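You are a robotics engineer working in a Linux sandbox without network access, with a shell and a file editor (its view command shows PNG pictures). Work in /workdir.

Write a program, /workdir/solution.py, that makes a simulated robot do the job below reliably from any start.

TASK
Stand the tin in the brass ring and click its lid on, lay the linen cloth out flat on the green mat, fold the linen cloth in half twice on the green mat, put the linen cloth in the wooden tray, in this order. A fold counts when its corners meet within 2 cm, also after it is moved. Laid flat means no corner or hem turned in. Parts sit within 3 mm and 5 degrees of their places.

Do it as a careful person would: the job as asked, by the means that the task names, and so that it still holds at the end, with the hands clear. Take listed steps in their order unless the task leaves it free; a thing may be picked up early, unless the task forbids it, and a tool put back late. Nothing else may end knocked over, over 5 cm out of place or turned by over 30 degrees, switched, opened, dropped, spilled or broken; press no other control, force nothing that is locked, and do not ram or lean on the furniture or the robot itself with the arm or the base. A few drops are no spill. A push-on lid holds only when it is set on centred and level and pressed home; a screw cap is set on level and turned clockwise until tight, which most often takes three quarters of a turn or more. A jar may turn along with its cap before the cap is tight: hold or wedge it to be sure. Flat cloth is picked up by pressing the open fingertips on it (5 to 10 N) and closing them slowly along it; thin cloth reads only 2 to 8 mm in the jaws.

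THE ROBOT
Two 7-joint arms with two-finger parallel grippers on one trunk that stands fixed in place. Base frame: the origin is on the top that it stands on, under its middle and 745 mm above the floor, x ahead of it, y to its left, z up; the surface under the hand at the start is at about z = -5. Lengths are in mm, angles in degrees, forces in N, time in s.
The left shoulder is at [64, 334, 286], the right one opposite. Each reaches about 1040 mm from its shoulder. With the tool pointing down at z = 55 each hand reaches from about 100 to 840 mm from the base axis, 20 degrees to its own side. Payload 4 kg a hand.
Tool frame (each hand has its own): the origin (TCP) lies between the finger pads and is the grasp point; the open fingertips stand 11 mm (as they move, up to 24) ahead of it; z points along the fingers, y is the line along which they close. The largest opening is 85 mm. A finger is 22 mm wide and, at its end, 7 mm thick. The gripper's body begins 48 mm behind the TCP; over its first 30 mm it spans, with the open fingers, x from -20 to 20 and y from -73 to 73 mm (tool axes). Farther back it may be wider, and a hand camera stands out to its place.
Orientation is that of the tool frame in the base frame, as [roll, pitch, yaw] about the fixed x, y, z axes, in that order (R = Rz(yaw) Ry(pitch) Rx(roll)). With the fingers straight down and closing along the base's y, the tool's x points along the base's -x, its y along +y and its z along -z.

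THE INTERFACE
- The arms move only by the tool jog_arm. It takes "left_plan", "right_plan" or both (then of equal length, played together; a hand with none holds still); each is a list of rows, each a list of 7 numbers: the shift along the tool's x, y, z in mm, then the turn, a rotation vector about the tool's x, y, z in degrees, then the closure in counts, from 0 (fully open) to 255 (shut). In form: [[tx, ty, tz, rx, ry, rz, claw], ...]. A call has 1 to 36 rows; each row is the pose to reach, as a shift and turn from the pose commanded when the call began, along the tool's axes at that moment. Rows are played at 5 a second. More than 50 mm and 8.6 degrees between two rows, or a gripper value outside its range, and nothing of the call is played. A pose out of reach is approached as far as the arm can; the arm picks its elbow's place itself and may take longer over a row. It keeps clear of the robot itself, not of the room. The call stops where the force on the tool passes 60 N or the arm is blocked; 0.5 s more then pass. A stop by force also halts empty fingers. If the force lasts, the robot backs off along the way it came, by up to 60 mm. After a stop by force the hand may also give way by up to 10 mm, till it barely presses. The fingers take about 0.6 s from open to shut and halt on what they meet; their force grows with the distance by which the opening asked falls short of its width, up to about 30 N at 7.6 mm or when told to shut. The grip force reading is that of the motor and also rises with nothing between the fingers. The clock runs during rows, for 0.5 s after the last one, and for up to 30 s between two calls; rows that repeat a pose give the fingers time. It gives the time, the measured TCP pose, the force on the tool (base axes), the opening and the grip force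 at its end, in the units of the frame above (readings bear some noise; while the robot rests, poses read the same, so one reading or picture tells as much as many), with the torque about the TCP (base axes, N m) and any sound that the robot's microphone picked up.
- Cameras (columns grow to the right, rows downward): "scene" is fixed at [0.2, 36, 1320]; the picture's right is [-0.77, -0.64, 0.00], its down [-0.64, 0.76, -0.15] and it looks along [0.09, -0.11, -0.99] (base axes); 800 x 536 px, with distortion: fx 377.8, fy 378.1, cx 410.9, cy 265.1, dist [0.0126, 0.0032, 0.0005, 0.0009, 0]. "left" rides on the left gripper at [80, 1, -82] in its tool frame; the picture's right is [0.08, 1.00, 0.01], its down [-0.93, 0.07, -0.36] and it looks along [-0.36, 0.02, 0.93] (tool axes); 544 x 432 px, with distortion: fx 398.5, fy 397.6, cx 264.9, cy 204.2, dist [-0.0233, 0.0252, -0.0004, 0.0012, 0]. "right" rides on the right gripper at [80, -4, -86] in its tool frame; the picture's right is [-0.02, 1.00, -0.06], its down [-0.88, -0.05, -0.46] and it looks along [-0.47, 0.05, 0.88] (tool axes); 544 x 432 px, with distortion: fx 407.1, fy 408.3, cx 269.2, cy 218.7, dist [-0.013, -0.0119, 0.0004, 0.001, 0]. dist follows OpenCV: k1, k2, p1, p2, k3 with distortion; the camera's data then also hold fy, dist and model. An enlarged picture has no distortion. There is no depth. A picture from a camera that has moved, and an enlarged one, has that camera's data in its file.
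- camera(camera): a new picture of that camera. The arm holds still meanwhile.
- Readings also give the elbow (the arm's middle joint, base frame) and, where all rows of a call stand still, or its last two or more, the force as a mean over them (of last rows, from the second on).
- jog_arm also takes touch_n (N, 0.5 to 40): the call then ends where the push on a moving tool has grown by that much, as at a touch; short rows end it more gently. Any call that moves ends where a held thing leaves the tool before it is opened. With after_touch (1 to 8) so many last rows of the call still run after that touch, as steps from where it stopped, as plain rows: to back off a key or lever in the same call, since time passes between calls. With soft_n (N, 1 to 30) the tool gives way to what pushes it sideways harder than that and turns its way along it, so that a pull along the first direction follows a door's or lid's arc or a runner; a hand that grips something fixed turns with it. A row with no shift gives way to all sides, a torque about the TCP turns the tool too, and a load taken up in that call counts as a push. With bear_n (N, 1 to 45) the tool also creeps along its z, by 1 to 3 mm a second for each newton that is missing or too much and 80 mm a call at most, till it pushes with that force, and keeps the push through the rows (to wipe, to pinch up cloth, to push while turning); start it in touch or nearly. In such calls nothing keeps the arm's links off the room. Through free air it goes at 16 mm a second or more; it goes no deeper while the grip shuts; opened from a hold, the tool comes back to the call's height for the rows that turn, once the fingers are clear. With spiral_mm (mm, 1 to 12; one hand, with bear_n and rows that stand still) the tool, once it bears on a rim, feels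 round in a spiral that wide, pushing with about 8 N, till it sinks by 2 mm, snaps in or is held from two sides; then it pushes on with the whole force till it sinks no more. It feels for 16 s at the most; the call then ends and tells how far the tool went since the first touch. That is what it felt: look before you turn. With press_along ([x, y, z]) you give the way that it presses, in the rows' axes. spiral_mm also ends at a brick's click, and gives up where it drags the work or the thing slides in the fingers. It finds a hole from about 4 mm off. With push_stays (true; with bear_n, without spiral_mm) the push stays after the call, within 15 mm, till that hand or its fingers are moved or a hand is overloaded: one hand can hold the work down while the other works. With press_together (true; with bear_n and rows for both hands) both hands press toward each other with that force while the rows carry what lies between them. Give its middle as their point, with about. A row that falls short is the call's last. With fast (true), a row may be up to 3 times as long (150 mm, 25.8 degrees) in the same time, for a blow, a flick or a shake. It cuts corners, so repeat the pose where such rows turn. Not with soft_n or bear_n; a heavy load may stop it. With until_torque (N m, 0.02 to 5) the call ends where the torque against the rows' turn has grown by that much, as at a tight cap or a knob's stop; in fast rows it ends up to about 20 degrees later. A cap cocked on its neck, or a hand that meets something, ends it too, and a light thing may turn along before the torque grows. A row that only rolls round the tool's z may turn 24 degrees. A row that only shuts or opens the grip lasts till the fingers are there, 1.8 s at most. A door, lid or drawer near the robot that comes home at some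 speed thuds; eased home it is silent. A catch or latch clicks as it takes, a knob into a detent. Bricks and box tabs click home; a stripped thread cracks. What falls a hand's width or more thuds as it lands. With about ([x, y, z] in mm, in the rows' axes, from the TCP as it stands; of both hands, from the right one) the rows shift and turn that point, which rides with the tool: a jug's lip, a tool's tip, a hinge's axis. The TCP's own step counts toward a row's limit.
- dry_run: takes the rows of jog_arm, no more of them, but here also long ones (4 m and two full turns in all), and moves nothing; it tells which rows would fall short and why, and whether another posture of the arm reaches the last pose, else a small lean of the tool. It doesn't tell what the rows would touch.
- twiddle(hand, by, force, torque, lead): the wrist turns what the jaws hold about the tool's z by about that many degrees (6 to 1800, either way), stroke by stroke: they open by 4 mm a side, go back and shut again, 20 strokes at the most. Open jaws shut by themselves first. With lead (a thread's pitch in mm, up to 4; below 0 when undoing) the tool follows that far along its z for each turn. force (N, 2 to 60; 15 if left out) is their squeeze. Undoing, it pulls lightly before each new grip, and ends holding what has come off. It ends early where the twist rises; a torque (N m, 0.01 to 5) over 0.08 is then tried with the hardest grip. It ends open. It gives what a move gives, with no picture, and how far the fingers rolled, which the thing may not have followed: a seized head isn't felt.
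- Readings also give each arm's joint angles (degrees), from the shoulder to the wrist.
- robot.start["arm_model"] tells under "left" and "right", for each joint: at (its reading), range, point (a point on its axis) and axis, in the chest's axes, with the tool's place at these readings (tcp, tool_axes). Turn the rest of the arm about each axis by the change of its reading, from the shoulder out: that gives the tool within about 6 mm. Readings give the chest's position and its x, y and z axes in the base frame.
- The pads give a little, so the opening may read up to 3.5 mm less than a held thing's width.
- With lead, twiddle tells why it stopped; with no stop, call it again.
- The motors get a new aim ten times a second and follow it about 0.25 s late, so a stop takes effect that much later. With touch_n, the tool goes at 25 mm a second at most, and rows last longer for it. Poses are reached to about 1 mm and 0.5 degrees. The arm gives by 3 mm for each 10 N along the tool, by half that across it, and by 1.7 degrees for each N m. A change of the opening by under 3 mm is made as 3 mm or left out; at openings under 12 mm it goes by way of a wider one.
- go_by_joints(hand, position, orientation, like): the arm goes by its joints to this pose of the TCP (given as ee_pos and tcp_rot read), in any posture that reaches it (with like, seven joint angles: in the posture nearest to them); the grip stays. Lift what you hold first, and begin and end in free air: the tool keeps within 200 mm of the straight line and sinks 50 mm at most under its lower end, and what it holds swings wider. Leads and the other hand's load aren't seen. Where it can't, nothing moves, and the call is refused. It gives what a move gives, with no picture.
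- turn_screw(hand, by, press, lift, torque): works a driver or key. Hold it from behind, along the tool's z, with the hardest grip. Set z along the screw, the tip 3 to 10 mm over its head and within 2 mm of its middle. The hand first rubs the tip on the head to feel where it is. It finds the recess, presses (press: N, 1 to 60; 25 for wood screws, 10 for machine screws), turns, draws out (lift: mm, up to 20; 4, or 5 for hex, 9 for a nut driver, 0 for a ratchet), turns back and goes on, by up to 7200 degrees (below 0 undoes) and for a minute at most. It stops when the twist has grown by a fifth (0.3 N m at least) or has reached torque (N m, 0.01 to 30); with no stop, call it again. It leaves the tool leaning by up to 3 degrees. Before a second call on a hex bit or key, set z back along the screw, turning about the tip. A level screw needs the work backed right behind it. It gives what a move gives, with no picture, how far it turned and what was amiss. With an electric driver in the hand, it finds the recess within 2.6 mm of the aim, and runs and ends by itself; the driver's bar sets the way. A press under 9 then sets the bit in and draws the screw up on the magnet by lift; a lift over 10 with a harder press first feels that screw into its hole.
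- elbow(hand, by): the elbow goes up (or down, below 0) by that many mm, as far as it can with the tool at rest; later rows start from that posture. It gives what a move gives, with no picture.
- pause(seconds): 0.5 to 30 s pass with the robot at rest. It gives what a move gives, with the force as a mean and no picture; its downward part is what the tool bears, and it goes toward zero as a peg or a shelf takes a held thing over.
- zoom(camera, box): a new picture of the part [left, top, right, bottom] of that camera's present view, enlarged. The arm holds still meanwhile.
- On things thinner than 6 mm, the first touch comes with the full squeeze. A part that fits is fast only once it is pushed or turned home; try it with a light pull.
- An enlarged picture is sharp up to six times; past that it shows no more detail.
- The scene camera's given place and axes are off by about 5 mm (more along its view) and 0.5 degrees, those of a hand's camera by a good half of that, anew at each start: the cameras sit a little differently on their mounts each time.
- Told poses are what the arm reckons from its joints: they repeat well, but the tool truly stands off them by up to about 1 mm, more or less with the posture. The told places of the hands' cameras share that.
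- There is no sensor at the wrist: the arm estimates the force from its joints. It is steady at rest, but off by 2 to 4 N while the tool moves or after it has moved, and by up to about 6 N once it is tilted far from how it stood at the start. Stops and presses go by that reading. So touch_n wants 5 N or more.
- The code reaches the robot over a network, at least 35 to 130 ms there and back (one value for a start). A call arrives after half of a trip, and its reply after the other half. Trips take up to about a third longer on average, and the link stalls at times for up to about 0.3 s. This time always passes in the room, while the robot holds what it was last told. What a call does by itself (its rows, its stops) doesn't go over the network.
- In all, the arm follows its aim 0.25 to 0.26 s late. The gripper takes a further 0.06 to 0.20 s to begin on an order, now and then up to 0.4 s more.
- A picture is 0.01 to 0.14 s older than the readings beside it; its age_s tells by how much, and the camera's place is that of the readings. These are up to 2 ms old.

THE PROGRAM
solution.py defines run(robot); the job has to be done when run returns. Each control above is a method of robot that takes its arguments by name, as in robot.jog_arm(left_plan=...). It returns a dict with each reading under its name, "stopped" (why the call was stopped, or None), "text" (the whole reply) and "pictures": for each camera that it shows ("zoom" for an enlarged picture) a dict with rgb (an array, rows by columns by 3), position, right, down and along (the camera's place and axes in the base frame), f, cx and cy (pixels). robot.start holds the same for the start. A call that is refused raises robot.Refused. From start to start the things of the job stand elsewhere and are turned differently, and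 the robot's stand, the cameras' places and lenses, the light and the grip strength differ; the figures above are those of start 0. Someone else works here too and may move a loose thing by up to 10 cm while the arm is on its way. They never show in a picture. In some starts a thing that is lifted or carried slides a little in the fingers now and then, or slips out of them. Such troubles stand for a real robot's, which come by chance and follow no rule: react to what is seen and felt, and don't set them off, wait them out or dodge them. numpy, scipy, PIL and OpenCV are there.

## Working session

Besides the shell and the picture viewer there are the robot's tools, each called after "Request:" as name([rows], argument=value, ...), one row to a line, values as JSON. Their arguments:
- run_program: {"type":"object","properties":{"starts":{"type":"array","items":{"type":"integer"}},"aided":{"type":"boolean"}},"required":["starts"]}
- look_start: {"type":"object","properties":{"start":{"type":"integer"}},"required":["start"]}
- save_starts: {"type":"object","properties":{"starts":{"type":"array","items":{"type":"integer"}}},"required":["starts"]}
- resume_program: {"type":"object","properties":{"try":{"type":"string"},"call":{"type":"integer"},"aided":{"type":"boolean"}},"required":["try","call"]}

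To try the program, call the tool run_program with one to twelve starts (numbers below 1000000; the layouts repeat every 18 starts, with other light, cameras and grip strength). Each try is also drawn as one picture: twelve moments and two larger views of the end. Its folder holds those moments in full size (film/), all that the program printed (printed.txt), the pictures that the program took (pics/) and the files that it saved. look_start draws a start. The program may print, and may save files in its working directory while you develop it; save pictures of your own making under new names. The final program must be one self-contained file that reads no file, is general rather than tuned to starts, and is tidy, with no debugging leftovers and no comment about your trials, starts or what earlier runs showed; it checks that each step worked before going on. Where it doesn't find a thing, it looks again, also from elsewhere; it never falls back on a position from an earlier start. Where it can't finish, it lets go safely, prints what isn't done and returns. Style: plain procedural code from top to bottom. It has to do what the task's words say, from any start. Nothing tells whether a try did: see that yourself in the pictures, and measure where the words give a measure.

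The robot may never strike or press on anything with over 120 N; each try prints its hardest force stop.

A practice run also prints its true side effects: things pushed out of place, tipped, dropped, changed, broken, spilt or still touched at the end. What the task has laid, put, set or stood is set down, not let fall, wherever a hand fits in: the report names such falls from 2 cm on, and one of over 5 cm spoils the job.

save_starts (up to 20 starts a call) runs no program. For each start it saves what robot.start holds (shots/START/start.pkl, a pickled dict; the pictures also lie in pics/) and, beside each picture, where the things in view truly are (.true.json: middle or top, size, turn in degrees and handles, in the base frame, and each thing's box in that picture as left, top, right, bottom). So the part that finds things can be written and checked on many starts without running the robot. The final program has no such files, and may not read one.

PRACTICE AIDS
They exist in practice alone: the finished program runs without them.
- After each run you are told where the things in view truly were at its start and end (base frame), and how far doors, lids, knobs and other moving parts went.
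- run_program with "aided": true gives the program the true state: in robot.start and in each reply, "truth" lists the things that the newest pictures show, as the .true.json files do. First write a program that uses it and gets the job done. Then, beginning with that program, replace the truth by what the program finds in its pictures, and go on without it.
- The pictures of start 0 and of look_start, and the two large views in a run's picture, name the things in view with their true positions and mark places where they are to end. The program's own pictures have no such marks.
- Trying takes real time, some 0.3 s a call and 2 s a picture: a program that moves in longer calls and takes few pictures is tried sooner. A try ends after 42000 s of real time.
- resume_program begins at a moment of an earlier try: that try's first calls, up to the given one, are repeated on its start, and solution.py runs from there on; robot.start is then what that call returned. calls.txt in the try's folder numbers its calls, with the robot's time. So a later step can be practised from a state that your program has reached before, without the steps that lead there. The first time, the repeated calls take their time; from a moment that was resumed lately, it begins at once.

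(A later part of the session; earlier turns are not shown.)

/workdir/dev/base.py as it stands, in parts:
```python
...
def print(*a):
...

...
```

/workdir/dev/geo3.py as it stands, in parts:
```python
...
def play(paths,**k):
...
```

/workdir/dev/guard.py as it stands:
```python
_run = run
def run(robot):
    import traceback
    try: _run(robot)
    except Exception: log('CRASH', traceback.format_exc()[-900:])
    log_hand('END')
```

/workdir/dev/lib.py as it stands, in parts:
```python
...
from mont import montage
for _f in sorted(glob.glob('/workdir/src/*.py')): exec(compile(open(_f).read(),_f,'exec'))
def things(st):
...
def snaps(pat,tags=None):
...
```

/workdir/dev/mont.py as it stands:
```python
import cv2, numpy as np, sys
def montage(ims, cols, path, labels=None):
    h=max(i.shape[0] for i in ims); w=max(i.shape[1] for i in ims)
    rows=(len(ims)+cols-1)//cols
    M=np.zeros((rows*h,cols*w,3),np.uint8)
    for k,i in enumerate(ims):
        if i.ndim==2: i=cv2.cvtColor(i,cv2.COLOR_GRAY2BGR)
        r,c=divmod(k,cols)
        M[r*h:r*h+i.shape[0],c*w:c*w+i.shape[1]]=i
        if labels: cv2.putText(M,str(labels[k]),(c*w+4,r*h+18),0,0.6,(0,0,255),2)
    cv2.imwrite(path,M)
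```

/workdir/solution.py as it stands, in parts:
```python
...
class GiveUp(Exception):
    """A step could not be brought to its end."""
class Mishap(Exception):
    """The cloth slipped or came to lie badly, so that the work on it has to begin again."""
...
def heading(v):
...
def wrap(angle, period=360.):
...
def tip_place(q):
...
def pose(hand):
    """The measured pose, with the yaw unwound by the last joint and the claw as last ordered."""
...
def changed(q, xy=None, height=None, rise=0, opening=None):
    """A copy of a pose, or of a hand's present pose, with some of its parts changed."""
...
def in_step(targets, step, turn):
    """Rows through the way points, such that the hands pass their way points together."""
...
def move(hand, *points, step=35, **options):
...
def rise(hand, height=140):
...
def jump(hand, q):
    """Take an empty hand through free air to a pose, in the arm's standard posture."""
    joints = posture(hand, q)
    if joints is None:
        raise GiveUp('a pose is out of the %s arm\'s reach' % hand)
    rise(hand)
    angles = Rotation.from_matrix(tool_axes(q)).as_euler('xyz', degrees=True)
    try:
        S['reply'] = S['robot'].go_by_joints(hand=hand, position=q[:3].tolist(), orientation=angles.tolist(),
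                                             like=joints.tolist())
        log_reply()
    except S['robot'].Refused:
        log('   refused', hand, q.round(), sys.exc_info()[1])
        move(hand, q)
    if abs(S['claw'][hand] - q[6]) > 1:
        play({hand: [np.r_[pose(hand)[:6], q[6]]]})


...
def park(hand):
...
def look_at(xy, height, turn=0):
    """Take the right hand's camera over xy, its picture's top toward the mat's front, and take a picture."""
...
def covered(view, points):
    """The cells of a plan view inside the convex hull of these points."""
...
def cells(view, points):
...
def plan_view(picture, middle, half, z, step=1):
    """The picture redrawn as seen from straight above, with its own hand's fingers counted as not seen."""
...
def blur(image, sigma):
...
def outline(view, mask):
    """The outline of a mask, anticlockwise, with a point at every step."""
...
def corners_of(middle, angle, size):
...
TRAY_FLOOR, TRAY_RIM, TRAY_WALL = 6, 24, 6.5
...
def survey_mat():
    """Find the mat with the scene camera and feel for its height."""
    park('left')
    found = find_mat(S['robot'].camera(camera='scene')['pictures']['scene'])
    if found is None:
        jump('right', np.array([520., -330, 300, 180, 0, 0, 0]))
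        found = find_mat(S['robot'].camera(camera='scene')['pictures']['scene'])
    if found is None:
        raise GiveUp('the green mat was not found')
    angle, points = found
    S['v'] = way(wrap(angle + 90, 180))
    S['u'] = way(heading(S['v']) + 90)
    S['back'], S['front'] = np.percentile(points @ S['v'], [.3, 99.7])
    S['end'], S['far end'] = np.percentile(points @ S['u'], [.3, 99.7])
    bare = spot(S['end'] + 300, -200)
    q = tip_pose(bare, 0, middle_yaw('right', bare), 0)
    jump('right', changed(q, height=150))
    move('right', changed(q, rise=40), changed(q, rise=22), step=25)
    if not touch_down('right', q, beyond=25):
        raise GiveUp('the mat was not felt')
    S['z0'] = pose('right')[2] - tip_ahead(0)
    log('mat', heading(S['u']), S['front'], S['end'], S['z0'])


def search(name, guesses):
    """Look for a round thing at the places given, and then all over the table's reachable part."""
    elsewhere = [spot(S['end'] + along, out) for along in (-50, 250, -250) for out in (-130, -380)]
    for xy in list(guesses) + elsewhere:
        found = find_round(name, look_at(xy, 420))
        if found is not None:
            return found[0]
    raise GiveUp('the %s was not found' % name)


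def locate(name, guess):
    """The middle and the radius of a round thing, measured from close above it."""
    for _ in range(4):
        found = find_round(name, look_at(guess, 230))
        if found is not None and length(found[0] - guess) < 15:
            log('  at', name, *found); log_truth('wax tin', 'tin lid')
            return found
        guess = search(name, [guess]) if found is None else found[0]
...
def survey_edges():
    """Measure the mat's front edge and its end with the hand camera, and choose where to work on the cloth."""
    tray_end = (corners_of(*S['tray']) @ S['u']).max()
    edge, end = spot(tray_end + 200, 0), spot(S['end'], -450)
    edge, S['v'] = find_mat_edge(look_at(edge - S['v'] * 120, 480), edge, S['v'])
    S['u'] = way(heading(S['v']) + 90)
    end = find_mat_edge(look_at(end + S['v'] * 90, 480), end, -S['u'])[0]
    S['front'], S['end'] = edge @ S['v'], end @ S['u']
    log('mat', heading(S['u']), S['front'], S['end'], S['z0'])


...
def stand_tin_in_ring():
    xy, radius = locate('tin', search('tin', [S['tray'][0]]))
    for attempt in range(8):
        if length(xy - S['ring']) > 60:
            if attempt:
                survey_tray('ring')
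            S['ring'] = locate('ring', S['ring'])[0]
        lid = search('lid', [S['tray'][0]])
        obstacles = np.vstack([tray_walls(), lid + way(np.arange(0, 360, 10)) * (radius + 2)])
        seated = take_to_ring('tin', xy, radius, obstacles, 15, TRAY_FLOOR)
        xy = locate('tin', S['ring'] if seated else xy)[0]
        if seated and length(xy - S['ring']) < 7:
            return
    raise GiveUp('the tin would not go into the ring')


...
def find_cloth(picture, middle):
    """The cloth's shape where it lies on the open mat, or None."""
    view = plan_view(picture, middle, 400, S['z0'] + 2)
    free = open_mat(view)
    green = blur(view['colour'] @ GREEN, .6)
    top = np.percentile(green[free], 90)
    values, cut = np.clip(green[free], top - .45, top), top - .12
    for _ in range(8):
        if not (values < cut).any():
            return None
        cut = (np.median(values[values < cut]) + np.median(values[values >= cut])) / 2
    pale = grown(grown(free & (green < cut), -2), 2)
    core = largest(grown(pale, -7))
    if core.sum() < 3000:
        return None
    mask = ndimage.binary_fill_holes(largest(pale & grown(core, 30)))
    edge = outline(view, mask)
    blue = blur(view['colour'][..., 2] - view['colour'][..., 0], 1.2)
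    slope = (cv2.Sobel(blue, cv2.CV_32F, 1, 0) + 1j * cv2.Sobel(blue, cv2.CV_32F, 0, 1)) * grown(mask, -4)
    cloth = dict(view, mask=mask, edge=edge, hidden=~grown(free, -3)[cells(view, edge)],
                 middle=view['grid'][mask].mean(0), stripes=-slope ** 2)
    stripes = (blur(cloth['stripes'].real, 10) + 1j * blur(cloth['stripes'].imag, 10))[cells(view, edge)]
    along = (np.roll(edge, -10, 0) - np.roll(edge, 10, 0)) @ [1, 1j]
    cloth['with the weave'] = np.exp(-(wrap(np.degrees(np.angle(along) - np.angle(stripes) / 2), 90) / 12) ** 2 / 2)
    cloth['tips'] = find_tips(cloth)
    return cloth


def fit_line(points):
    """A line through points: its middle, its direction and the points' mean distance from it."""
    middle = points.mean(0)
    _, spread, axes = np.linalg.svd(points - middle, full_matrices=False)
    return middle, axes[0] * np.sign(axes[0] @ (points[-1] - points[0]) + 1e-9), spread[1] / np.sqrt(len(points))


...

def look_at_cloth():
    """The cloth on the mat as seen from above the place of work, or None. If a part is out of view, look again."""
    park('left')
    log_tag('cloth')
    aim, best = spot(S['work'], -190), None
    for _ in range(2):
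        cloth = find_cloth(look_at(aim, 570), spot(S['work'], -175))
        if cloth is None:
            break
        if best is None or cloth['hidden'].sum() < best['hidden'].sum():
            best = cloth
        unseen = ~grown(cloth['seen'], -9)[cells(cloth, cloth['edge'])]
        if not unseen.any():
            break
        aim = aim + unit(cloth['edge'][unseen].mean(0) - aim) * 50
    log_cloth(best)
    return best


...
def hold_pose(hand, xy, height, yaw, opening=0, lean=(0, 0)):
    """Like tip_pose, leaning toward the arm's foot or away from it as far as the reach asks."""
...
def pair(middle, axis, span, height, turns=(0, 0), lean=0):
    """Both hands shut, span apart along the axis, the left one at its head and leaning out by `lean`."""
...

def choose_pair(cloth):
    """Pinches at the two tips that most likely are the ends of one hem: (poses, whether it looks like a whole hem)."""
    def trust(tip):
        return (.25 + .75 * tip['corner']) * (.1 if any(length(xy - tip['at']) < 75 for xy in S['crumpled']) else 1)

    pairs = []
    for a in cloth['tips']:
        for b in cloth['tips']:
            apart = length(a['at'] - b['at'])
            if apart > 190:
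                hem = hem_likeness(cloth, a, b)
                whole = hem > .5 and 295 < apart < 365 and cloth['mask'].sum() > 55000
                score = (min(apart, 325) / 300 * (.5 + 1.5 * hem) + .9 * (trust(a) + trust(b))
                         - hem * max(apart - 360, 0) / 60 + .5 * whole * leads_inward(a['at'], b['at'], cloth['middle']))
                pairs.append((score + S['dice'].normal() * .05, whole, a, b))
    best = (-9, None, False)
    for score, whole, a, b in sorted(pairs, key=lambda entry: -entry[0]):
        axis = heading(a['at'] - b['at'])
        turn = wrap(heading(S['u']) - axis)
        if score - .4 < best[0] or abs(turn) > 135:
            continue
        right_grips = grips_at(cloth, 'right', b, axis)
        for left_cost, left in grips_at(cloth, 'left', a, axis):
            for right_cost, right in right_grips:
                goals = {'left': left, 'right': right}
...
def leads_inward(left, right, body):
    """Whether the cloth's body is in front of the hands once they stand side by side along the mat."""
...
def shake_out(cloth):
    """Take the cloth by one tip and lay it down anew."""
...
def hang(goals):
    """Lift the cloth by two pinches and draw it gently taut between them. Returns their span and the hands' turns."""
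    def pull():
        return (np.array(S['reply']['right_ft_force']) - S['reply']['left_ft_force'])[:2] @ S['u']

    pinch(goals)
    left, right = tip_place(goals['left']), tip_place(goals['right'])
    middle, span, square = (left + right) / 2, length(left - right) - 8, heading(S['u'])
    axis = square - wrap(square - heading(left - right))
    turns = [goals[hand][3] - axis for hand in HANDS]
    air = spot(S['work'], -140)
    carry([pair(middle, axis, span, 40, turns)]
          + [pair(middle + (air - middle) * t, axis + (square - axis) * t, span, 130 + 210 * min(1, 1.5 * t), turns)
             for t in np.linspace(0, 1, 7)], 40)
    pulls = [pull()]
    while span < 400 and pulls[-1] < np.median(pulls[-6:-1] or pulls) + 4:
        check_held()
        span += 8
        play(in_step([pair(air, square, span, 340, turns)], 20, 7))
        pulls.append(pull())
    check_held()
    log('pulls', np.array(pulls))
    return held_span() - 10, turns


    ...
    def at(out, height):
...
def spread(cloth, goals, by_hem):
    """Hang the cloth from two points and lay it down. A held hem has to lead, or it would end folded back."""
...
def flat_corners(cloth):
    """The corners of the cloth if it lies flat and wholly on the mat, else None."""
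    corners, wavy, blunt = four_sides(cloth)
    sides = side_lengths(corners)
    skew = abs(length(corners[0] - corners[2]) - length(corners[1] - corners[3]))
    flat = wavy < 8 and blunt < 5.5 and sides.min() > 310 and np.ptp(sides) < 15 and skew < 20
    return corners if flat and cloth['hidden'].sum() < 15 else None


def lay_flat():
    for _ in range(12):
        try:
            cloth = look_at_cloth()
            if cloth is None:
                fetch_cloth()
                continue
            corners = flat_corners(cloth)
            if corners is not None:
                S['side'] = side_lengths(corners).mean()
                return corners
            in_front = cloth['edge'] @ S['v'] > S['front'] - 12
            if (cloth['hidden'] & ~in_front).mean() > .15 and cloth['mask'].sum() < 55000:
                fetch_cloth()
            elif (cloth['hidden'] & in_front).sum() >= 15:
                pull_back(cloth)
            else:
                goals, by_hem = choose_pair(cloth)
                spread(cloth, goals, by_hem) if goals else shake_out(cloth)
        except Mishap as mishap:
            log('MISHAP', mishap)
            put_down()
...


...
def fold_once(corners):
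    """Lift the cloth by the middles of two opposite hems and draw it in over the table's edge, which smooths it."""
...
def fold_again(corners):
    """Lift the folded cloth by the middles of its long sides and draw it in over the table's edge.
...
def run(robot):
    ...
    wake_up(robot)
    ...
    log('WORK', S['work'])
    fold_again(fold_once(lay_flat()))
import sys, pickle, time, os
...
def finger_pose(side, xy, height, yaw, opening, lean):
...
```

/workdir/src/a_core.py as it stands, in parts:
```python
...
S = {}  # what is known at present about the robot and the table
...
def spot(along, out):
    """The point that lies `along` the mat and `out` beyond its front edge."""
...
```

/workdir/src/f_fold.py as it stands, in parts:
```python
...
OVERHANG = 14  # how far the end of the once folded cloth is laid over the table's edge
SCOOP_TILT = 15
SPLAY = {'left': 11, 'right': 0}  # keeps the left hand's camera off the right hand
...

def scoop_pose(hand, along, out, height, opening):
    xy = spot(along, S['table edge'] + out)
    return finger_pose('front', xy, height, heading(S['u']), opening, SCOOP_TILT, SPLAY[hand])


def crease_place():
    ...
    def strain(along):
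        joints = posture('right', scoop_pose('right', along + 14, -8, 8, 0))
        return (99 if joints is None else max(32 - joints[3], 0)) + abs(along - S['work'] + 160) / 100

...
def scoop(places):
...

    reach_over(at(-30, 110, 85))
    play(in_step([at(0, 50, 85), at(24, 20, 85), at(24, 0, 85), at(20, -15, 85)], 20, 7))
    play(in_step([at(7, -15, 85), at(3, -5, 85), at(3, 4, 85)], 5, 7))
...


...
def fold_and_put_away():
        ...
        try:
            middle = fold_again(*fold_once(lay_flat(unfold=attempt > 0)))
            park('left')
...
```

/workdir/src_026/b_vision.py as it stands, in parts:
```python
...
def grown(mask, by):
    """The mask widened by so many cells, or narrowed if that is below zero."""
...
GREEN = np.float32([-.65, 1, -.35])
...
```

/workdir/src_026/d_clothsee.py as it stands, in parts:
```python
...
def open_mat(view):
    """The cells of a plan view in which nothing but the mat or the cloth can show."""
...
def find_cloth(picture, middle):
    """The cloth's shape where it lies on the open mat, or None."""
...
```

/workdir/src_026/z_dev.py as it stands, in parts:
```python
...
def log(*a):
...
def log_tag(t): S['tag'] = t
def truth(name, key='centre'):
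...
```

```bash
cd /workdir/dev; cat > t11.py <<'EOF'
import os; os.environ['QUIET']='1'
from lib import *
from collections import defaultdict
R=defaultdict(list)
for d in snaps('026*','cloth'):
    cl=find_cloth(d['pic'],spot(S['work'],-175))
    if cl is None: R[d['start']].append('-'); continue
    free=open_mat(cl); g=cl['colour']@GREEN; L=cl['colour'][...,0]
    inn=cl['mask']&~grown(cl['mask'],-9)&grown(cl['mask'],-3); out=free&grown(cl['mask'],9)&~grown(cl['mask'],3)
    R[d['start']].append('%s:%.2f/%.2f'%(d['label'].split()[1],np.median(g[out])-np.median(g[inn]),np.median(L[inn])-np.median(L[out])))
for k,v in R.items(): print(k,' '.join(v[:9]))
EOF
python3 t11.py; sh sum.sh 026
```

```text
36 - 24:0.10/0.76 25:0.10/0.77 26:0.10/0.82 27:0.14/0.86 28:0.12/0.85 29:0.12/0.77 30:0.13/0.82 31:0.13/0.84
37 - 25:0.15/0.68 26:0.17/0.72 27:0.16/0.71 28:0.17/0.69 29:0.16/0.66 30:0.16/0.76 31:0.16/0.79 32:0.16/0.71
38 - 24:0.15/0.92 25:0.15/0.94 26:0.15/0.84 29:0.15/0.78 32:0.15/0.89 33:0.16/0.92 34:0.17/0.99 35:0.17/1.03
39 - 24:0.14/0.74 25:0.15/0.82 26:0.15/0.83 27:0.14/0.89 28:0.14/0.95 29:0.15/0.89 30:0.15/0.89 31:0.14/0.85
40 22:0.01/0.00 23:0.01/0.02 24:0.01/0.02 - 26:0.01/0.01 27:0.01/0.04 28:0.01/0.01 - 30:0.01/0.02
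41 - 25:0.12/0.67 26:0.13/0.63 27:0.12/0.59 28:0.15/0.71 29:0.13/0.73 30:0.17/0.83 31:0.16/0.81 32:0.13/0.61
42 - - - 31:0.17/0.74 32:0.19/0.73 33:0.19/0.74 34:0.19/0.78 35:0.19/0.81 36:0.19/0.82
43 - 24:0.20/0.92 25:0.19/0.86 26:0.19/1.01 27:0.20/1.04 28:0.19/0.96 29:0.20/0.95 30:0.20/0.97 31:0.20/0.96
44 - 28:0.20/0.75 29:0.20/0.73 30:0.20/0.88 31:0.20/0.76 32:0.21/0.82 33:0.20/0.66
45 - 24:0.10/0.55 25:0.10/0.55 26:0.10/0.48 27:0.11/0.74 28:0.12/0.77 29:0.09/0.62 30:0.10/0.76 31:0.11/0.77
46 - 24:0.16/0.81 25:0.16/0.75 26:0.16/0.76 27:0.16/0.72 28:0.17/0.77 29:0.17/0.77 30:0.17/0.75 31:0.16/0.93
48 - 25:0.22/0.91 26:0.23/0.89 27:0.21/0.97 28:0.24/1.05 29:0.24/0.96 30:0.24/0.93
36: tin lid spiral 28 F 37 (240g) 78 (311O) 75 PB 95 (299I) 98 (308I) 98 FOLD1 51 47 w=1.6 45 FOLD2 30 t=636 rt=1177
37: tin lid 27 F 30 (270g) 26 (230g) 36 (239g) 54 (285g) 86 (274g) 86 (307I) 95 (288I) 97 (305I) 98 (289g) 89 (285I) 100 (308I) <<<run_path>.GiveUp: the cloth would not lie flat>> t=873 rt=1748
38: tin lid 25 F 39 SLIP (393g) 32 PI 37 F [M:fingers got cloth] 38 F 31 (243g) 63 (202g) 77 (289O) 79 PB 95 (310I) 97 (309I) 98 (307I) <<<run_path>.GiveUp: the cloth would not lie flat>> t=780 rt=1440
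39: tin lid 27 F 38 (258g) 69 (265g) 82 (306O) 82 PB 100 PB 100 FOLD1 51 48 w=2.8 45 FOLD2 32 t=587 rt=1147
40: tin lid spiral 25 PI 25 PI 25 PI 25 PI 25 PI 25 PI 25 PI 25 PI 25 PI 25 F 34 (295g) 67 (308O) <<<run_path>.GiveUp: the cloth would not lie flat>> t=599 rt=813
41: tin lid 27 F 33 (313g) 38 (286g) 60 (297O) 78 PB 98 PB 98 FOLD1 51 47 w=2.3 46 FOLD2 29 t=592 rt=1138
42: tin lid 30 F [M:fingers got cloth] 31 F 31 F 31 (311g) 41 (311g) 72 (316O) 78 PB 98 PB 98 FOLD1 50 46 w=2.0 46 FOLD2 33 t=705 rt=1327
43: tin lid 27 F 31 (301g) 47 (228g) 72 (288O) 77 PB 94 (314I) 97 (315I) 95 (310I) 96 (316I) 96 (310I) 98 (315I) 96 (308I) <<<run_path>.GiveUp: the cloth would not lie flat>> t=815 rt=1527
44: tin SLIP tin spiral lid spiral 31 F 36 (345g) 56 (315O) 76 PB 97 (314I) 100 FOLD1 51 31 w=0.0 31 <<<run_path>.Mishap: the cloth slipped out of a hand>> t=584 rt=1118
45: tin lid 26 F 23 (213g) 40 (277g) 83 (305O) 75 PB 98 PB 98 (298I) 99 (289I) 99 PB 98 (305I) 98 PB 99 (314O) <<<run_path>.GiveUp: the cloth would not lie flat>> t=764 rt=1339
46: tin spiral lid 23 F 35 (253g) 52 (265g) 48 (189g) 53 (247g) 74 (274g) 75 (267g) 73 (296O) 72 PB 91 (283I) 82 (261g) 74 (271g) <<<run_path>.GiveUp: the cloth would not lie flat>> t=792 rt=1585
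48: tin lid 28 F 31 (278g) 75 (304O) 71 PB 90 (316I) 96 FOLD1 49 38 w=0.0 37 <<<run_path>.Mishap: the cloth slipped out of a hand>> t=526 rt=1027
```

```bash
cd /workdir/dev; ALL=1 EDGE=1 python3 cl_view.py '026_start45@-3:,026_start37@-6:,026_start46@-3:' 6 : 260
```

```text
(no output)
```

View /workdir/out/m1.png

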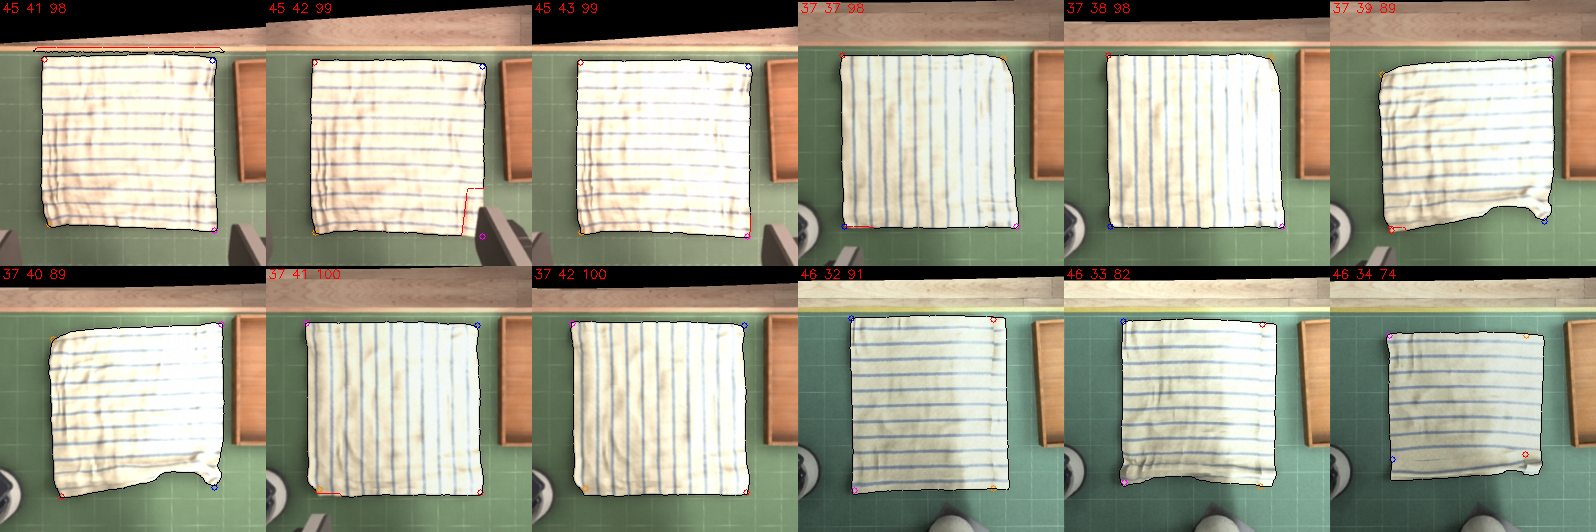

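```bash
cd /workdir; cat > dev/ed.py <<'EOF'
def sub(f, a, b, n=1):
    f='/workdir/src/'+f+'.py'; s=open(f).read(); assert s.count(a)>=1, (f,a); open(f,'w').write(s.replace(a,b,n))
EOF
cd dev; python3 - <<'EOF'
from ed import sub
sub('a_core', '''    rise(hand)
    angles =''', '''    if abs(joints[4]) > 100:
        joints[4:] = wrap(joints[4] + 180), -joints[5], wrap(joints[6] + 180)
    rise(hand)
    angles =''')
sub('c_tin', '''    log('mat', heading(S['u']), S['front'], S['end'], S['z0'])


# ---------------------------------------------------------------- the tin''', '''    log('mat', heading(S['u']), S['front'], S['end'], S['z0'])


def feel_table_edge():
    """Feel with the left hand how far the table reaches beyond the mat."""
    q = hold_pose('left', spot(S['work'], 62), -12, heading(S['u']) + 90)
    jump('left', changed(q, height=135))
    move('left', q)
    felt = move('left', changed(q, q[:2] - S['v'] * 70), step=2, touch_n=5)
    edge = tip_place(pose('left')) @ S['v'] - 11
    move('left', q, changed(q, height=135))
    if not felt:
        raise GiveUp('the table\\'s edge was not felt')
    log('NOTE edge %.0f' % (edge - S['front']))
    if edge < S['front'] + 5:
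        S['front'] = edge - 11
    S['table edge'] = edge - S['front']


# ---------------------------------------------------------------- the tin''')
sub('c_tin', "with the hand camera, and choose where to work on the cloth.", "with the hand camera.")
sub('d_clothsee', '''    edge = outline(view, mask)
    blue = blur(view['colour'][..., 2] - view['colour'][..., 0], 1.2)''', '''    red = view['colour'][..., 0]
    if np.median(red[mask & ~grown(mask, -9)]) - np.median(red[free & grown(mask, 9) & ~mask]) < .2:
        return None
    edge = outline(view, mask)
    blue = blur(view['colour'][..., 2] - view['colour'][..., 0], 1.2)''')
sub('d_clothsee', '''def fit_line(points):''', '''def find_cloth_in_bay(picture):
    """The cloth's outline against the wood of the tray's large bay, or None."""
    middle, angle, size = S['bay']
    view = plan_view(picture, middle, 170, S['z0'] + TRAY_FLOOR + 3)
    bay, blue = covered(view, corners_of(middle, angle, size + 4)) & view['seen'], view['colour'][..., 2]
    wood, linen = np.percentile(blue[bay], [12, 60])
    if linen - wood < .4:
        return None
    edge = outline(view, grown(grown(bay & (blue > .35 * wood + .65 * linen), -2), 2))
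    return dict(view, edge=edge, hidden=~grown(bay, -2)[cells(view, edge)])


def fit_line(points):''')
sub('d_clothsee', '''def look_at_cloth():
    """The cloth on the mat as seen from above the place of work, or None. If a part is out of view, look again."""
    park('left')
    log_tag('cloth')
    aim, best = spot(S['work'], -190), None
    for _ in range(2):
        cloth = find_cloth(look_at(aim, 570), spot(S['work'], -175))''', '''def look_at_cloth(aim, height):
    """The cloth on the mat as seen from above, or None. If a part of it is out of view, look again."""
    park('left')
    log_tag('cloth')
    best = None
    for _ in range(3):
        cloth = find_cloth(look_at(aim, height), spot(S['work'], -175))''')
sub('d_clothsee', "if not unseen.any():", "if unseen.sum() < 8:")
sub('e_cloth', '''        play(in_step([pair(air, square, span, 340, turns)], 20, 7))
''', '''        if play(in_step([pair(air, square, span, 340, turns)], 20, 7)):
            raise Mishap('the cloth was pulled out of a hand')
''')
sub('e_cloth', "def choose_pair(cloth):", "def choose_pair(cloth, whim):")
sub('e_cloth', '''                score = (min(apart, 325) / 300 * (.5 + 1.5 * hem) + .9 * (trust(a) + trust(b))
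                         - hem * max(apart - 360, 0) / 60 + .5 * whole * leads_inward(a['at'], b['at'], cloth['middle']))
                pairs.append((score + S['dice'].normal() * .05, whole, a, b))''', '''                score = (min(apart, 325) / 300 * (.5 + 1.5 * hem) + .9 * (trust(a) + trust(b))
                         - hem * max(apart - 360, 0) / 60 + S['dice'].normal() * whim)
                if whole:
                    score += .5 * leads_inward(a['at'], b['at'], cloth['middle']) + min(apart - 295, 28) / 30
                pairs.append((score, whole, a, b))''')
sub('e_cloth', "wavy < 8 and blunt < 5.5 and sides.min() > 310 and np.ptp(sides) < 15", "wavy < 9 and blunt < 8 and sides.min() > 305 and np.ptp(sides) < 16")
sub('e_cloth', '''    for _ in range(12):
        try:
            cloth = look_at_cloth()''', '''    for attempt in range(24):
        try:
            cloth = look_at_cloth(spot(S['work'], -200), 570)''')
sub('e_cloth', '''                goals, by_hem = choose_pair(cloth)
                spread(cloth, goals, by_hem) if goals else shake_out(cloth)''', '''                goals, by_hem = choose_pair(cloth, .05 if attempt < 8 else .3)
                if goals and attempt % 14 < 13:
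                    spread(cloth, goals, by_hem)
                else:
                    shake_out(cloth)''')
sub('f_fold', "lay_flat(unfold=attempt > 0)", "lay_flat()")
sub('f_fold', "for attempt in range(8):", "for _ in range(1):")
sub('f_fold', '''def scoop_pose(hand, along, out, height, opening):
    xy = spot(along, S['table edge'] + out)
    return finger_pose('front', xy, height, heading(S['u']), opening, SCOOP_TILT, SPLAY[hand])''', '''def scoop_pose(hand, along, out, height, opening):
    """A pose at the table's edge, tilted so that the open front finger gets below the table's top."""
    xy, tilt = spot(along, S['table edge'] + out), SCOOP_TILT + opening / 17
    return finger_pose('front', xy, height, heading(S['u']), opening, tilt, SPLAY[hand])''')
sub('f_fold', "SCOOP_TILT = 15", "SCOOP_TILT = 10")
sub('f_fold', '''scoop_pose('right', along + 14, -8, 8, 0))
        return (99 if joints is None else max(32 - joints[3], 0)) + abs(along - S['work'] + 160) / 100''', '''scoop_pose('right', along + 14, 24, 20, 85))
        return (99 if joints is None else max(28 - joints[3], 0)) + abs(along - S['work'] + 155) / 100''')
sub('f_fold', "[at(0, 50, 85), at(24, 20, 85)", "[at(0, 45, 85), at(24, 20, 85)")
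sub('y_run', '''    fold_again(fold_once(lay_flat()))''', '''    feel_table_edge()
    fold_and_put_away()''')
open('/workdir/src/z_dev.py','a').write('''def log_gap(square):
    t = truth('linen cloth')
    if not t: return None
    P = np.array(t['own_corners']); D = np.linalg.norm(P[:, None] - P, axis=-1)
    return round(D.max()) if square else round(np.sort(D, 1)[:, 1].max())
''')
EOF
python3 geo3.py | cut -c1-150; cd ..; cat src/*.py dev/guard.py > solution.py; python3 -m pyflakes solution.py 2>/dev/null | head
```

```text
0 crease -155 splays [0, 21] {('tr', 'l'): (16, ([-2, -176, 6], [122, -125, 7, 113]))}
1 crease -155 splays [0, 14] {}
2 crease -155 splays [0, 14] {}
3 crease -81 splays [2, 16] {('f1', 'l'): (2, ([154, -172, -13], [137, 0, 8, -18])), ('tr', 'l'): (3, ([73, -186, 58], [138, -88, 7, 75]))}
4 crease -156 splays [0, 33] {('f1', 'l'): (3, ([-140, 41, 93], [14, 0, 93, 102])), ('tr', 'l'): (24, ([-5, -176, 6], [119, -160, 19, 152]))}
5 crease -156 splays [0, 35] {('f1', 'r'): (4, ([-42, -282, 68], [142, -1, 23, 26])), ('tr', 'l'): (34, ([-5, -170, 4], [121, -174, 23, 161]))}
6 crease -156 splays [12, 26] {('tr', 'l'): (28, ([-4, -168, 3], [131, -165, 20, 154]))}
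7 crease -155 splays [0, 15] {('f1', 'r'): (2, ([-139, -322, 40], [142, 0, 16, 37]))}
8 crease -155 splays [0, 28] {('f1', 'r'): (7, ([-28, -281, 79], [143, -2, 29, 19])), ('f1', 'l'): (5, ([-139, 41, 75], [10, 0, 92, 102])), ('tr', 'l'
9 crease -155 splays [0, 28] {('f1', 'l'): (6, ([-139, 41, 76], [8, 0, 89, 107]))}
10 crease -155 splays [0, 20] {('f1', 'r'): (8, ([-40, -282, 69], [143, -5, 33, 8])), ('tr', 'l'): (4, ([-2, -176, 6], [116, -73, 8, 64]))}
11 crease -155 splays [0, 25] {('f1', 'l'): (3, ([-139, 41, 93], [13, 0, 93, 102]))}
12 crease -155 splays [0, 24] {('f1', 'r'): (7, ([-28, -281, 80], [143, -2, 30, 23])), ('tr', 'l'): (21, ([-2, -164, 3], [111, -103, 6, 91]))}
13 crease -155 splays [0, 22] {('f1', 'r'): (8, ([-28, -281, 79], [143, -3, 30, 15]))}
14 crease -153 splays [0, 37] {('f1', 'r'): (1, ([-137, -322, 22], [142, 0, 10, 48])), ('tr', 'l'): (39, ([-1, -176, 5], [122, -174, 27, 162]))}
15 crease -157 splays [0, 19] {('tr', 'l'): (2, ([-4, -176, 6], [118, -81, 8, 73]))}
16 crease -157 splays [0, 53] {('f1', 'l'): (3, ([-141, 41, 93], [13, 0, 88, 102])), ('tr', 'l'): (45, ([-7, -179, 27], [128, -177, 54, 168]))}
17 crease -155 splays [0, 16] {('f1', 'l'): (7, ([-139, 41, 58], None))}
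```

Request:
run_program(starts=[47,49,50,51,52,53,57,58,60,63,64,66], aided=true)

```text
start 47: the program ran to its end; ended at 1468 s after 558 calls; force stops 0; side effects: none; picture: runs/045_start47/film.png
truly, at the start (base frame, mm): wooden tray middle [605.0, -405.0, 3.0], turned 131.0 degrees; wax tin middle [586.0, -428.0, 12.0], turned 131.0 degrees; tin lid middle [538.0, -357.0, 3.0], turned 131.0 degrees; linen cloth middle [376.0, -547.0, 8.0], its own corners [[408.0, -547.0, -9.0], [447.0, -437.0, 0.0], [305.0, -570.0, -3.0], [379.0, -665.0, -9.0]], 31% lying open; green mat top [97.0, -93.0, -9.0], turned 128.0 degrees; wooden tray top [580.0, -376.0, -3.0], turned 131.0 degrees; letter i block middle [541.0, -580.0, 2.0], turned 148.0 degrees; wooden reglet middle [525.0, -688.0, 0.0], turned 121.0 degrees; star block middle [640.0, -689.0, 3.0], turned 164.0 degrees; metal furniture bar middle [530.0, -787.0, 1.0], turned 120.0 degrees; letter b block middle [651.0, -768.0, 3.0], turned 152.0 degrees; spring quoin middle [431.0, -842.0, 7.0], turned 146.0 degrees
truly, at the end (base frame, mm): wooden tray middle [606.0, -405.0, 3.0], turned 131.0 degrees; wax tin middle [663.0, -499.0, 12.0], turned 132.0 degrees; tin lid middle [663.0, -499.0, 23.0], turned 132.0 degrees; linen cloth middle [347.0, -235.0, -6.0], its own corners [[255.0, -200.0, -9.0], [257.0, -193.0, 2.0], [229.0, -259.0, -8.0], [240.0, -246.0, 10.0]], 28% lying open; green mat top [97.0, -93.0, -9.0], turned 128.0 degrees; wooden tray top [580.0, -376.0, -3.0], turned 131.0 degrees

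start 49: the program ran to its end; ended at 1142 s after 474 calls; force stops 0; side effects: none; picture: runs/045_start49/film.png
truly, at the start (base frame, mm): wooden tray middle [533.0, -450.0, 11.0], turned 120.0 degrees; wax tin middle [508.0, -470.0, 21.0], turned 120.0 degrees; tin lid middle [472.0, -388.0, 11.0], turned 120.0 degrees; linen cloth middle [267.0, -613.0, 18.0], its own corners [[292.0, -585.0, -1.0], [297.0, -495.0, 13.0], [195.0, -688.0, -1.0], [305.0, -673.0, -1.0]], 26% lying open; wooden tray top [512.0, -415.0, 5.0], turned 120.0 degrees; letter i block middle [490.0, -692.0, 10.0], turned 132.0 degrees; wooden reglet middle [451.0, -752.0, 8.0], turned 112.0 degrees; star block middle [572.0, -707.0, 10.0], turned 111.0 degrees
truly, at the end (base frame, mm): wooden tray middle [533.0, -450.0, 11.0], turned 120.0 degrees; tin lid middle [571.0, -558.0, 33.0], turned 120.0 degrees; linen cloth middle [291.0, -269.0, 7.0], its own corners [[174.0, -243.0, 0.0], [194.0, -242.0, 7.0], [195.0, -237.0, 0.0], [199.0, -216.0, 8.0]], 25% lying open; green mat top [61.0, -109.0, -1.0], turned 123.0 degrees; wooden tray top [512.0, -415.0, 5.0], turned 120.0 degrees
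truly, parts that move: third window handle turns from 0 (shut) to 90 (open) degrees: 0 at the start, 0 to 0 on the way, 0 at the end

start 50: the program ran to its end; ended at 683 s after 273 calls; force stops 0; side effects: none; picture: runs/045_start50/film.png
truly, at the start (base frame, mm): wooden tray middle [628.0, -475.0, 7.0], turned 128.0 degrees; wax tin middle [609.0, -502.0, 17.0], turned 128.0 degrees; tin lid middle [561.0, -424.0, 7.0], turned 128.0 degrees; linen cloth middle [424.0, -641.0, 14.0], its own corners [[449.0, -617.0, -5.0], [435.0, -523.0, 13.0], [332.0, -717.0, -5.0], [484.0, -691.0, -5.0]], 27% lying open; green mat top [120.0, -165.0, -6.0], turned 129.0 degrees; wooden tray top [603.0, -443.0, 1.0], turned 128.0 degrees; letter i block middle [538.0, -673.0, 5.0], turned 84.0 degrees; wooden reglet middle [556.0, -779.0, 4.0], turned 129.0 degrees; spring quoin middle [439.0, -847.0, 11.0], turned -180.0 degrees; metal furniture bar middle [533.0, -862.0, 5.0], turned 114.0 degrees; star block middle [679.0, -723.0, 7.0], turned 141.0 degrees; letter b block middle [673.0, -828.0, 6.0], turned 89.0 degrees
truly, at the end (base frame, mm): wooden tray middle [629.0, -475.0, 7.0], turned 128.0 degrees; wax tin middle [685.0, -579.0, 17.0], turned 128.0 degrees; tin lid middle [685.0, -579.0, 30.0], turned 113.0 degrees; linen cloth middle [602.0, -439.0, 3.0], its own corners [[494.0, -424.0, 1.0], [488.0, -431.0, 4.0], [489.0, -434.0, 7.0], [504.0, -404.0, 6.0]], 27% lying open; green mat top [120.0, -165.0, -6.0], turned 129.0 degrees; wooden tray top [603.0, -443.0, 1.0], turned 128.0 degrees; letter i block middle [538.0, -673.0, 5.0], turned 84.0 degrees; star block middle [679.0, -723.0, 7.0], turned 141.0 degrees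; wooden reglet middle [556.0, -779.0, 4.0], turned 129.0 degrees; letter b block middle [673.0, -828.0, 6.0], turned 89.0 degrees

start 51: the program ran to its end; ended at 596 s after 255 calls; force stops 0; side effects: none; picture: runs/045_start51/film.png
truly, at the start (base frame, mm): wooden tray middle [689.0, -278.0, 6.0], turned 140.0 degrees; wax tin middle [674.0, -304.0, 15.0], turned 140.0 degrees; tin lid middle [615.0, -241.0, 6.0], turned 140.0 degrees; linen cloth middle [447.0, -466.0, 15.0], its own corners [[473.0, -452.0, -5.0], [467.0, -355.0, -5.0], [338.0, -500.0, -5.0], [482.0, -579.0, -5.0]], 28% lying open; green mat top [127.0, -68.0, -6.0], turned 138.0 degrees; wooden tray top [660.0, -253.0, 0.0], turned 140.0 degrees; letter i block middle [668.0, -491.0, 6.0], turned 109.0 degrees; wooden reglet middle [663.0, -578.0, 5.0], turned 124.0 degrees; spring quoin middle [591.0, -729.0, 10.0], turned 157.0 degrees; star block middle [744.0, -535.0, 5.0], turned 113.0 degrees
truly, at the end (base frame, mm): wooden tray middle [689.0, -278.0, 6.0], turned 140.0 degrees; wax tin middle [759.0, -363.0, 15.0], turned 140.0 degrees; tin lid middle [759.0, -363.0, 27.0], turned 141.0 degrees; linen cloth middle [377.0, -156.0, 0.0], its own corners [[283.0, -146.0, -5.0], [282.0, -149.0, -5.0], [262.0, -160.0, -3.0], [254.0, -168.0, 1.0]], 27% lying open; green mat top [127.0, -68.0, -6.0], turned 138.0 degrees; wooden tray top [660.0, -253.0, 0.0], turned 140.0 degrees

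start 52: the program ran to its end; ended at 607 s after 243 calls; force stops 0; side effects: none; picture: runs/045_start52/film.png
truly, at the start (base frame, mm): wooden tray middle [658.0, -556.0, 3.0], turned 125.0 degrees; wax tin middle [636.0, -577.0, 12.0], turned 125.0 degrees; tin lid middle [595.0, -501.0, 3.0], turned 125.0 degrees; linen cloth middle [443.0, -681.0, 11.0], its own corners [[457.0, -765.0, -7.0], [475.0, -554.0, -9.0], [439.0, -618.0, -9.0], [463.0, -734.0, -9.0]], 25% lying open; green mat top [127.0, -156.0, -9.0], turned 125.0 degrees; wooden tray top [636.0, -524.0, -3.0], turned 125.0 degrees; letter i block middle [528.0, -686.0, 2.0], turned 136.0 degrees
truly, at the end (base frame, mm): wooden tray middle [658.0, -554.0, 3.0], turned 125.0 degrees; wax tin middle [704.0, -654.0, 12.0], turned 126.0 degrees; tin lid middle [704.0, -654.0, 24.0], turned 124.0 degrees; linen cloth middle [341.0, -273.0, -5.0], its own corners [[238.0, -244.0, -9.0], [233.0, -244.0, -5.0], [225.0, -276.0, -8.0], [246.0, -280.0, 3.0]], 27% lying open; green mat top [127.0, -156.0, -9.0], turned 125.0 degrees; wooden tray top [636.0, -522.0, -3.0], turned 125.0 degrees

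start 53: the program ran to its end; ended at 1288 s after 530 calls; force stops 0; side effects: none; picture: runs/045_start53/film.png
truly, at the start (base frame, mm): wooden tray middle [558.0, -339.0, 8.0], turned 97.0 degrees; wax tin middle [530.0, -347.0, 16.0], turned 97.0 degrees; tin lid middle [529.0, -266.0, 8.0], turned 97.0 degrees; linen cloth middle [250.0, -366.0, 13.0], its own corners [[288.0, -373.0, -3.0], [365.0, -292.0, 9.0], [125.0, -330.0, -3.0], [171.0, -448.0, -3.0]], 29% lying open; wooden tray top [553.0, -303.0, 2.0], turned 97.0 degrees; letter i block middle [409.0, -547.0, 8.0], turned 110.0 degrees; star block middle [501.0, -634.0, 8.0], turned 142.0 degrees; wooden reglet middle [385.0, -665.0, 6.0], turned 86.0 degrees; metal furniture bar middle [311.0, -607.0, 6.0], turned 95.0 degrees; letter b block middle [437.0, -705.0, 7.0], turned 108.0 degrees; spring quoin middle [230.0, -630.0, 12.0], turned 75.0 degrees; type chase middle [454.0, -876.0, 7.0], turned 91.0 degrees
truly, at the end (base frame, mm): wooden tray middle [558.0, -339.0, 8.0], turned 97.0 degrees; wax tin middle [553.0, -444.0, 16.0], turned 97.0 degrees; tin lid middle [553.0, -444.0, 27.0], turned 97.0 degrees; linen cloth middle [422.0, 0.0, -2.0], its own corners [[620.0, -128.0, -3.0], [322.0, -168.0, 16.0], [235.0, 88.0, -3.0], [542.0, 192.0, 3.0]], 95% lying open; wooden tray top [553.0, -303.0, 2.0], turned 97.0 degrees; letter i block middle [409.0, -547.0, 8.0], turned 110.0 degrees

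start 57: the program ran to its end; ended at 518 s after 230 calls; force stops 0; side effects: none; picture: runs/045_start57/film.png
truly, at the start (base frame, mm): wooden tray middle [683.0, -161.0, 8.0], turned 149.0 degrees; wax tin middle [672.0, -189.0, 17.0], turned 149.0 degrees; tin lid middle [604.0, -136.0, 8.0], turned 149.0 degrees; linen cloth middle [493.0, -361.0, 17.0], its own corners [[508.0, -340.0, -4.0], [500.0, -236.0, 10.0], [395.0, -400.0, -4.0], [558.0, -458.0, -4.0]], 27% lying open; green mat top [123.0, -26.0, -4.0], turned 145.0 degrees; wooden tray top [650.0, -141.0, 2.0], turned 149.0 degrees
truly, at the end (base frame, mm): wooden tray middle [683.0, -160.0, 8.0], turned 149.0 degrees; wax tin middle [764.0, -233.0, 17.0], turned 149.0 degrees; tin lid middle [764.0, -233.0, 29.0], turned 148.0 degrees; linen cloth middle [341.0, -47.0, 2.0], its own corners [[228.0, -48.0, -1.0], [213.0, -73.0, -4.0], [244.0, -55.0, -4.0], [277.0, -56.0, 1.0]], 28% lying open; green mat top [123.0, -26.0, -4.0], turned 145.0 degrees; wooden tray top [650.0, -141.0, 2.0], turned 149.0 degrees

start 58: the program ran to its end; ended at 203 s after 92 calls; force stops 0; side effects: none; picture: runs/045_start58/film.png
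truly, at the start (base frame, mm): wooden tray middle [644.0, -445.0, 6.0], turned 128.0 degrees; wax tin middle [623.0, -469.0, 16.0], turned 128.0 degrees; tin lid middle [576.0, -392.0, 6.0], turned 128.0 degrees; linen cloth middle [450.0, -635.0, 16.0], its own corners [[475.0, -615.0, -6.0], [486.0, -520.0, 1.0], [343.0, -680.0, -6.0], [489.0, -713.0, -6.0]], 25% lying open; green mat top [128.0, -130.0, -6.0], turned 129.0 degrees; wooden tray top [619.0, -413.0, 0.0], turned 128.0 degrees; letter i block middle [558.0, -634.0, 5.0], turned 102.0 degrees; metal furniture bar middle [517.0, -777.0, 4.0], turned 118.0 degrees; spring quoin middle [460.0, -862.0, 10.0], turned 130.0 degrees; star block middle [663.0, -690.0, 4.0], turned 137.0 degrees; wooden reglet middle [627.0, -798.0, 4.0], turned 130.0 degrees
truly, at the end (base frame, mm): wooden tray middle [644.0, -445.0, 6.0], turned 128.0 degrees; wax tin middle [698.0, -548.0, 16.0], turned 127.0 degrees; tin lid middle [698.0, -548.0, 28.0], turned 128.0 degrees; linen cloth middle [450.0, -635.0, 16.0], its own corners [[475.0, -615.0, -6.0], [486.0, -520.0, 1.0], [343.0, -680.0, -6.0], [489.0, -713.0, -6.0]], 25% lying open; green mat top [128.0, -130.0, -6.0], turned 129.0 degrees; wooden tray top [619.0, -413.0, 0.0], turned 128.0 degrees; letter i block middle [558.0, -634.0, 5.0], turned 102.0 degrees; star block middle [663.0, -690.0, 4.0], turned 137.0 degrees; metal furniture bar middle [517.0, -777.0, 4.0], turned 118.0 degrees; wooden reglet middle [627.0, -798.0, 4.0], turned 130.0 degrees

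start 60: the program ran to its end; ended at 652 s after 275 calls; force stops 0; side effects: none; picture: runs/045_start60/film.png
truly, at the start (base frame, mm): wooden tray middle [743.0, -280.0, 4.0], turned 138.0 degrees; wax tin middle [726.0, -307.0, 13.0], turned 138.0 degrees; tin lid middle [669.0, -240.0, 4.0], turned 138.0 degrees; linen cloth middle [573.0, -529.0, 10.0], its own corners [[606.0, -514.0, -8.0], [633.0, -403.0, 8.0], [483.0, -568.0, -8.0], [584.0, -673.0, -8.0]], 30% lying open; green mat top [176.0, -103.0, -8.0], turned 142.0 degrees; wooden tray top [714.0, -254.0, -2.0], turned 138.0 degrees; letter i block middle [749.0, -516.0, 4.0], turned 172.0 degrees; wooden reglet middle [749.0, -591.0, 2.0], turned 148.0 degrees; spring quoin middle [683.0, -696.0, 9.0], turned 113.0 degrees; star block middle [806.0, -513.0, 4.0], turned -166.0 degrees; metal furniture bar middle [756.0, -660.0, 2.0], turned 150.0 degrees
truly, at the end (base frame, mm): wooden tray middle [743.0, -273.0, 4.0], turned 135.0 degrees; wax tin middle [806.0, -365.0, 13.0], turned 137.0 degrees; tin lid middle [806.0, -365.0, 26.0], turned 134.0 degrees; linen cloth middle [374.0, -119.0, -4.0], its own corners [[257.0, -120.0, -6.0], [262.0, -129.0, -8.0], [441.0, -104.0, 0.0], [273.0, -145.0, 3.0]], 26% lying open; green mat top [176.0, -103.0, -8.0], turned 142.0 degrees; wooden tray top [715.0, -245.0, -2.0], turned 135.0 degrees

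start 63: the program ran to its end; ended at 584 s after 225 calls; force stops 0; side effects: none; picture: runs/045_start63/film.png
truly, at the start (base frame, mm): wooden tray middle [582.0, -451.0, 11.0], turned 124.0 degrees; wax tin middle [560.0, -472.0, 20.0], turned 124.0 degrees; tin lid middle [521.0, -396.0, 11.0], turned 124.0 degrees; linen cloth middle [359.0, -578.0, 18.0], its own corners [[376.0, -556.0, -1.0], [399.0, -478.0, -1.0], [245.0, -593.0, -1.0], [384.0, -677.0, -1.0]], 26% lying open; green mat top [123.0, -92.0, -1.0], turned 121.0 degrees; wooden tray top [561.0, -419.0, 5.0], turned 124.0 degrees; letter i block middle [476.0, -680.0, 10.0], turned 83.0 degrees; star block middle [549.0, -692.0, 10.0], turned 92.0 degrees; wooden reglet middle [507.0, -782.0, 10.0], turned 116.0 degrees; letter b block middle [625.0, -787.0, 10.0], turned 94.0 degrees; metal furniture bar middle [422.0, -813.0, 10.0], turned 107.0 degrees
truly, at the end (base frame, mm): wooden tray middle [582.0, -454.0, 11.0], turned 123.0 degrees; wax tin middle [623.0, -555.0, 20.0], turned 124.0 degrees; tin lid middle [623.0, -555.0, 32.0], turned 123.0 degrees; linen cloth middle [352.0, -269.0, 3.0], its own corners [[237.0, -276.0, 3.0], [224.0, -273.0, 1.0], [267.0, -219.0, 2.0], [268.0, -223.0, -1.0]], 27% lying open; green mat top [123.0, -92.0, -1.0], turned 121.0 degrees; wooden tray top [561.0, -422.0, 5.0], turned 123.0 degrees

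start 64: the program ran to its end; ended at 1422 s after 571 calls; force stops 0; side effects: none; picture: runs/045_start64/film.png
truly, at the start (base frame, mm): wooden tray middle [495.0, -425.0, 12.0], turned 128.0 degrees; wax tin middle [474.0, -448.0, 21.0], turned 128.0 degrees; tin lid middle [428.0, -372.0, 12.0], turned 128.0 degrees; linen cloth middle [252.0, -601.0, 22.0], its own corners [[280.0, -612.0, 0.0], [328.0, -510.0, 14.0], [151.0, -623.0, 0.0], [274.0, -681.0, 0.0]], 23% lying open; green mat top [24.0, -88.0, -1.0], turned 123.0 degrees; wooden tray top [471.0, -393.0, 6.0], turned 128.0 degrees; letter i block middle [406.0, -661.0, 11.0], turned 155.0 degrees; star block middle [502.0, -705.0, 11.0], turned 101.0 degrees; wooden reglet middle [387.0, -721.0, 9.0], turned 147.0 degrees; letter b block middle [507.0, -820.0, 12.0], turned 145.0 degrees; metal furniture bar middle [406.0, -821.0, 9.0], turned 116.0 degrees; spring quoin middle [308.0, -780.0, 17.0], turned 109.0 degrees
truly, at the end (base frame, mm): wooden tray middle [495.0, -425.0, 12.0], turned 128.0 degrees; wax tin middle [547.0, -526.0, 21.0], turned 128.0 degrees; tin lid middle [547.0, -526.0, 33.0], turned 128.0 degrees; linen cloth middle [255.0, -150.0, 1.0], its own corners [[207.0, -382.0, 2.0], [477.0, -194.0, 8.0], [301.0, 79.0, 6.0], [26.0, -106.0, 0.0]], 99% lying open; wooden tray top [471.0, -393.0, 6.0], turned 128.0 degrees; letter i block middle [406.0, -661.0, 11.0], turned 155.0 degrees; wooden reglet middle [387.0, -721.0, 9.0], turned 147.0 degrees; spring quoin middle [308.0, -780.0, 17.0], turned 109.0 degrees

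start 66: the program ran to its end; ended at 1587 s after 668 calls; force stops 0; side effects: none; picture: runs/045_start66/film.png
truly, at the start (base frame, mm): wooden tray middle [540.0, -444.0, 5.0], turned 124.0 degrees; wax tin middle [518.0, -465.0, 14.0], turned 124.0 degrees; tin lid middle [478.0, -388.0, 5.0], turned 124.0 degrees; linen cloth middle [331.0, -637.0, 13.0], its own corners [[353.0, -601.0, -6.0], [351.0, -508.0, 10.0], [254.0, -707.0, 6.0], [360.0, -739.0, -6.0]], 28% lying open; green mat top [35.0, -116.0, -7.0], turned 128.0 degrees; wooden tray top [518.0, -412.0, -1.0], turned 124.0 degrees; letter i block middle [470.0, -654.0, 5.0], turned 130.0 degrees; metal furniture bar middle [431.0, -726.0, 3.0], turned 118.0 degrees; star block middle [573.0, -693.0, 6.0], turned 163.0 degrees; wooden reglet middle [504.0, -770.0, 3.0], turned 115.0 degrees
truly, at the end (base frame, mm): wooden tray middle [540.0, -444.0, 5.0], turned 124.0 degrees; wax tin middle [583.0, -544.0, 14.0], turned 124.0 degrees; tin lid middle [583.0, -544.0, 26.0], turned 124.0 degrees; linen cloth middle [283.0, -193.0, -4.0], its own corners [[255.0, -428.0, -5.0], [496.0, -211.0, -6.0], [317.0, 30.0, -6.0], [53.0, -164.0, -6.0]], 93% lying open; green mat top [35.0, -116.0, -7.0], turned 128.0 degrees; wooden tray top [518.0, -412.0, -1.0], turned 124.0 degrees; letter i block middle [470.0, -654.0, 5.0], turned 130.0 degrees; metal furniture bar middle [431.0, -726.0, 3.0], turned 118.0 degrees; star block middle [573.0, -693.0, 6.0], turned 163.0 degrees; wooden reglet middle [504.0, -770.0, 3.0], turned 115.0 degrees
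```

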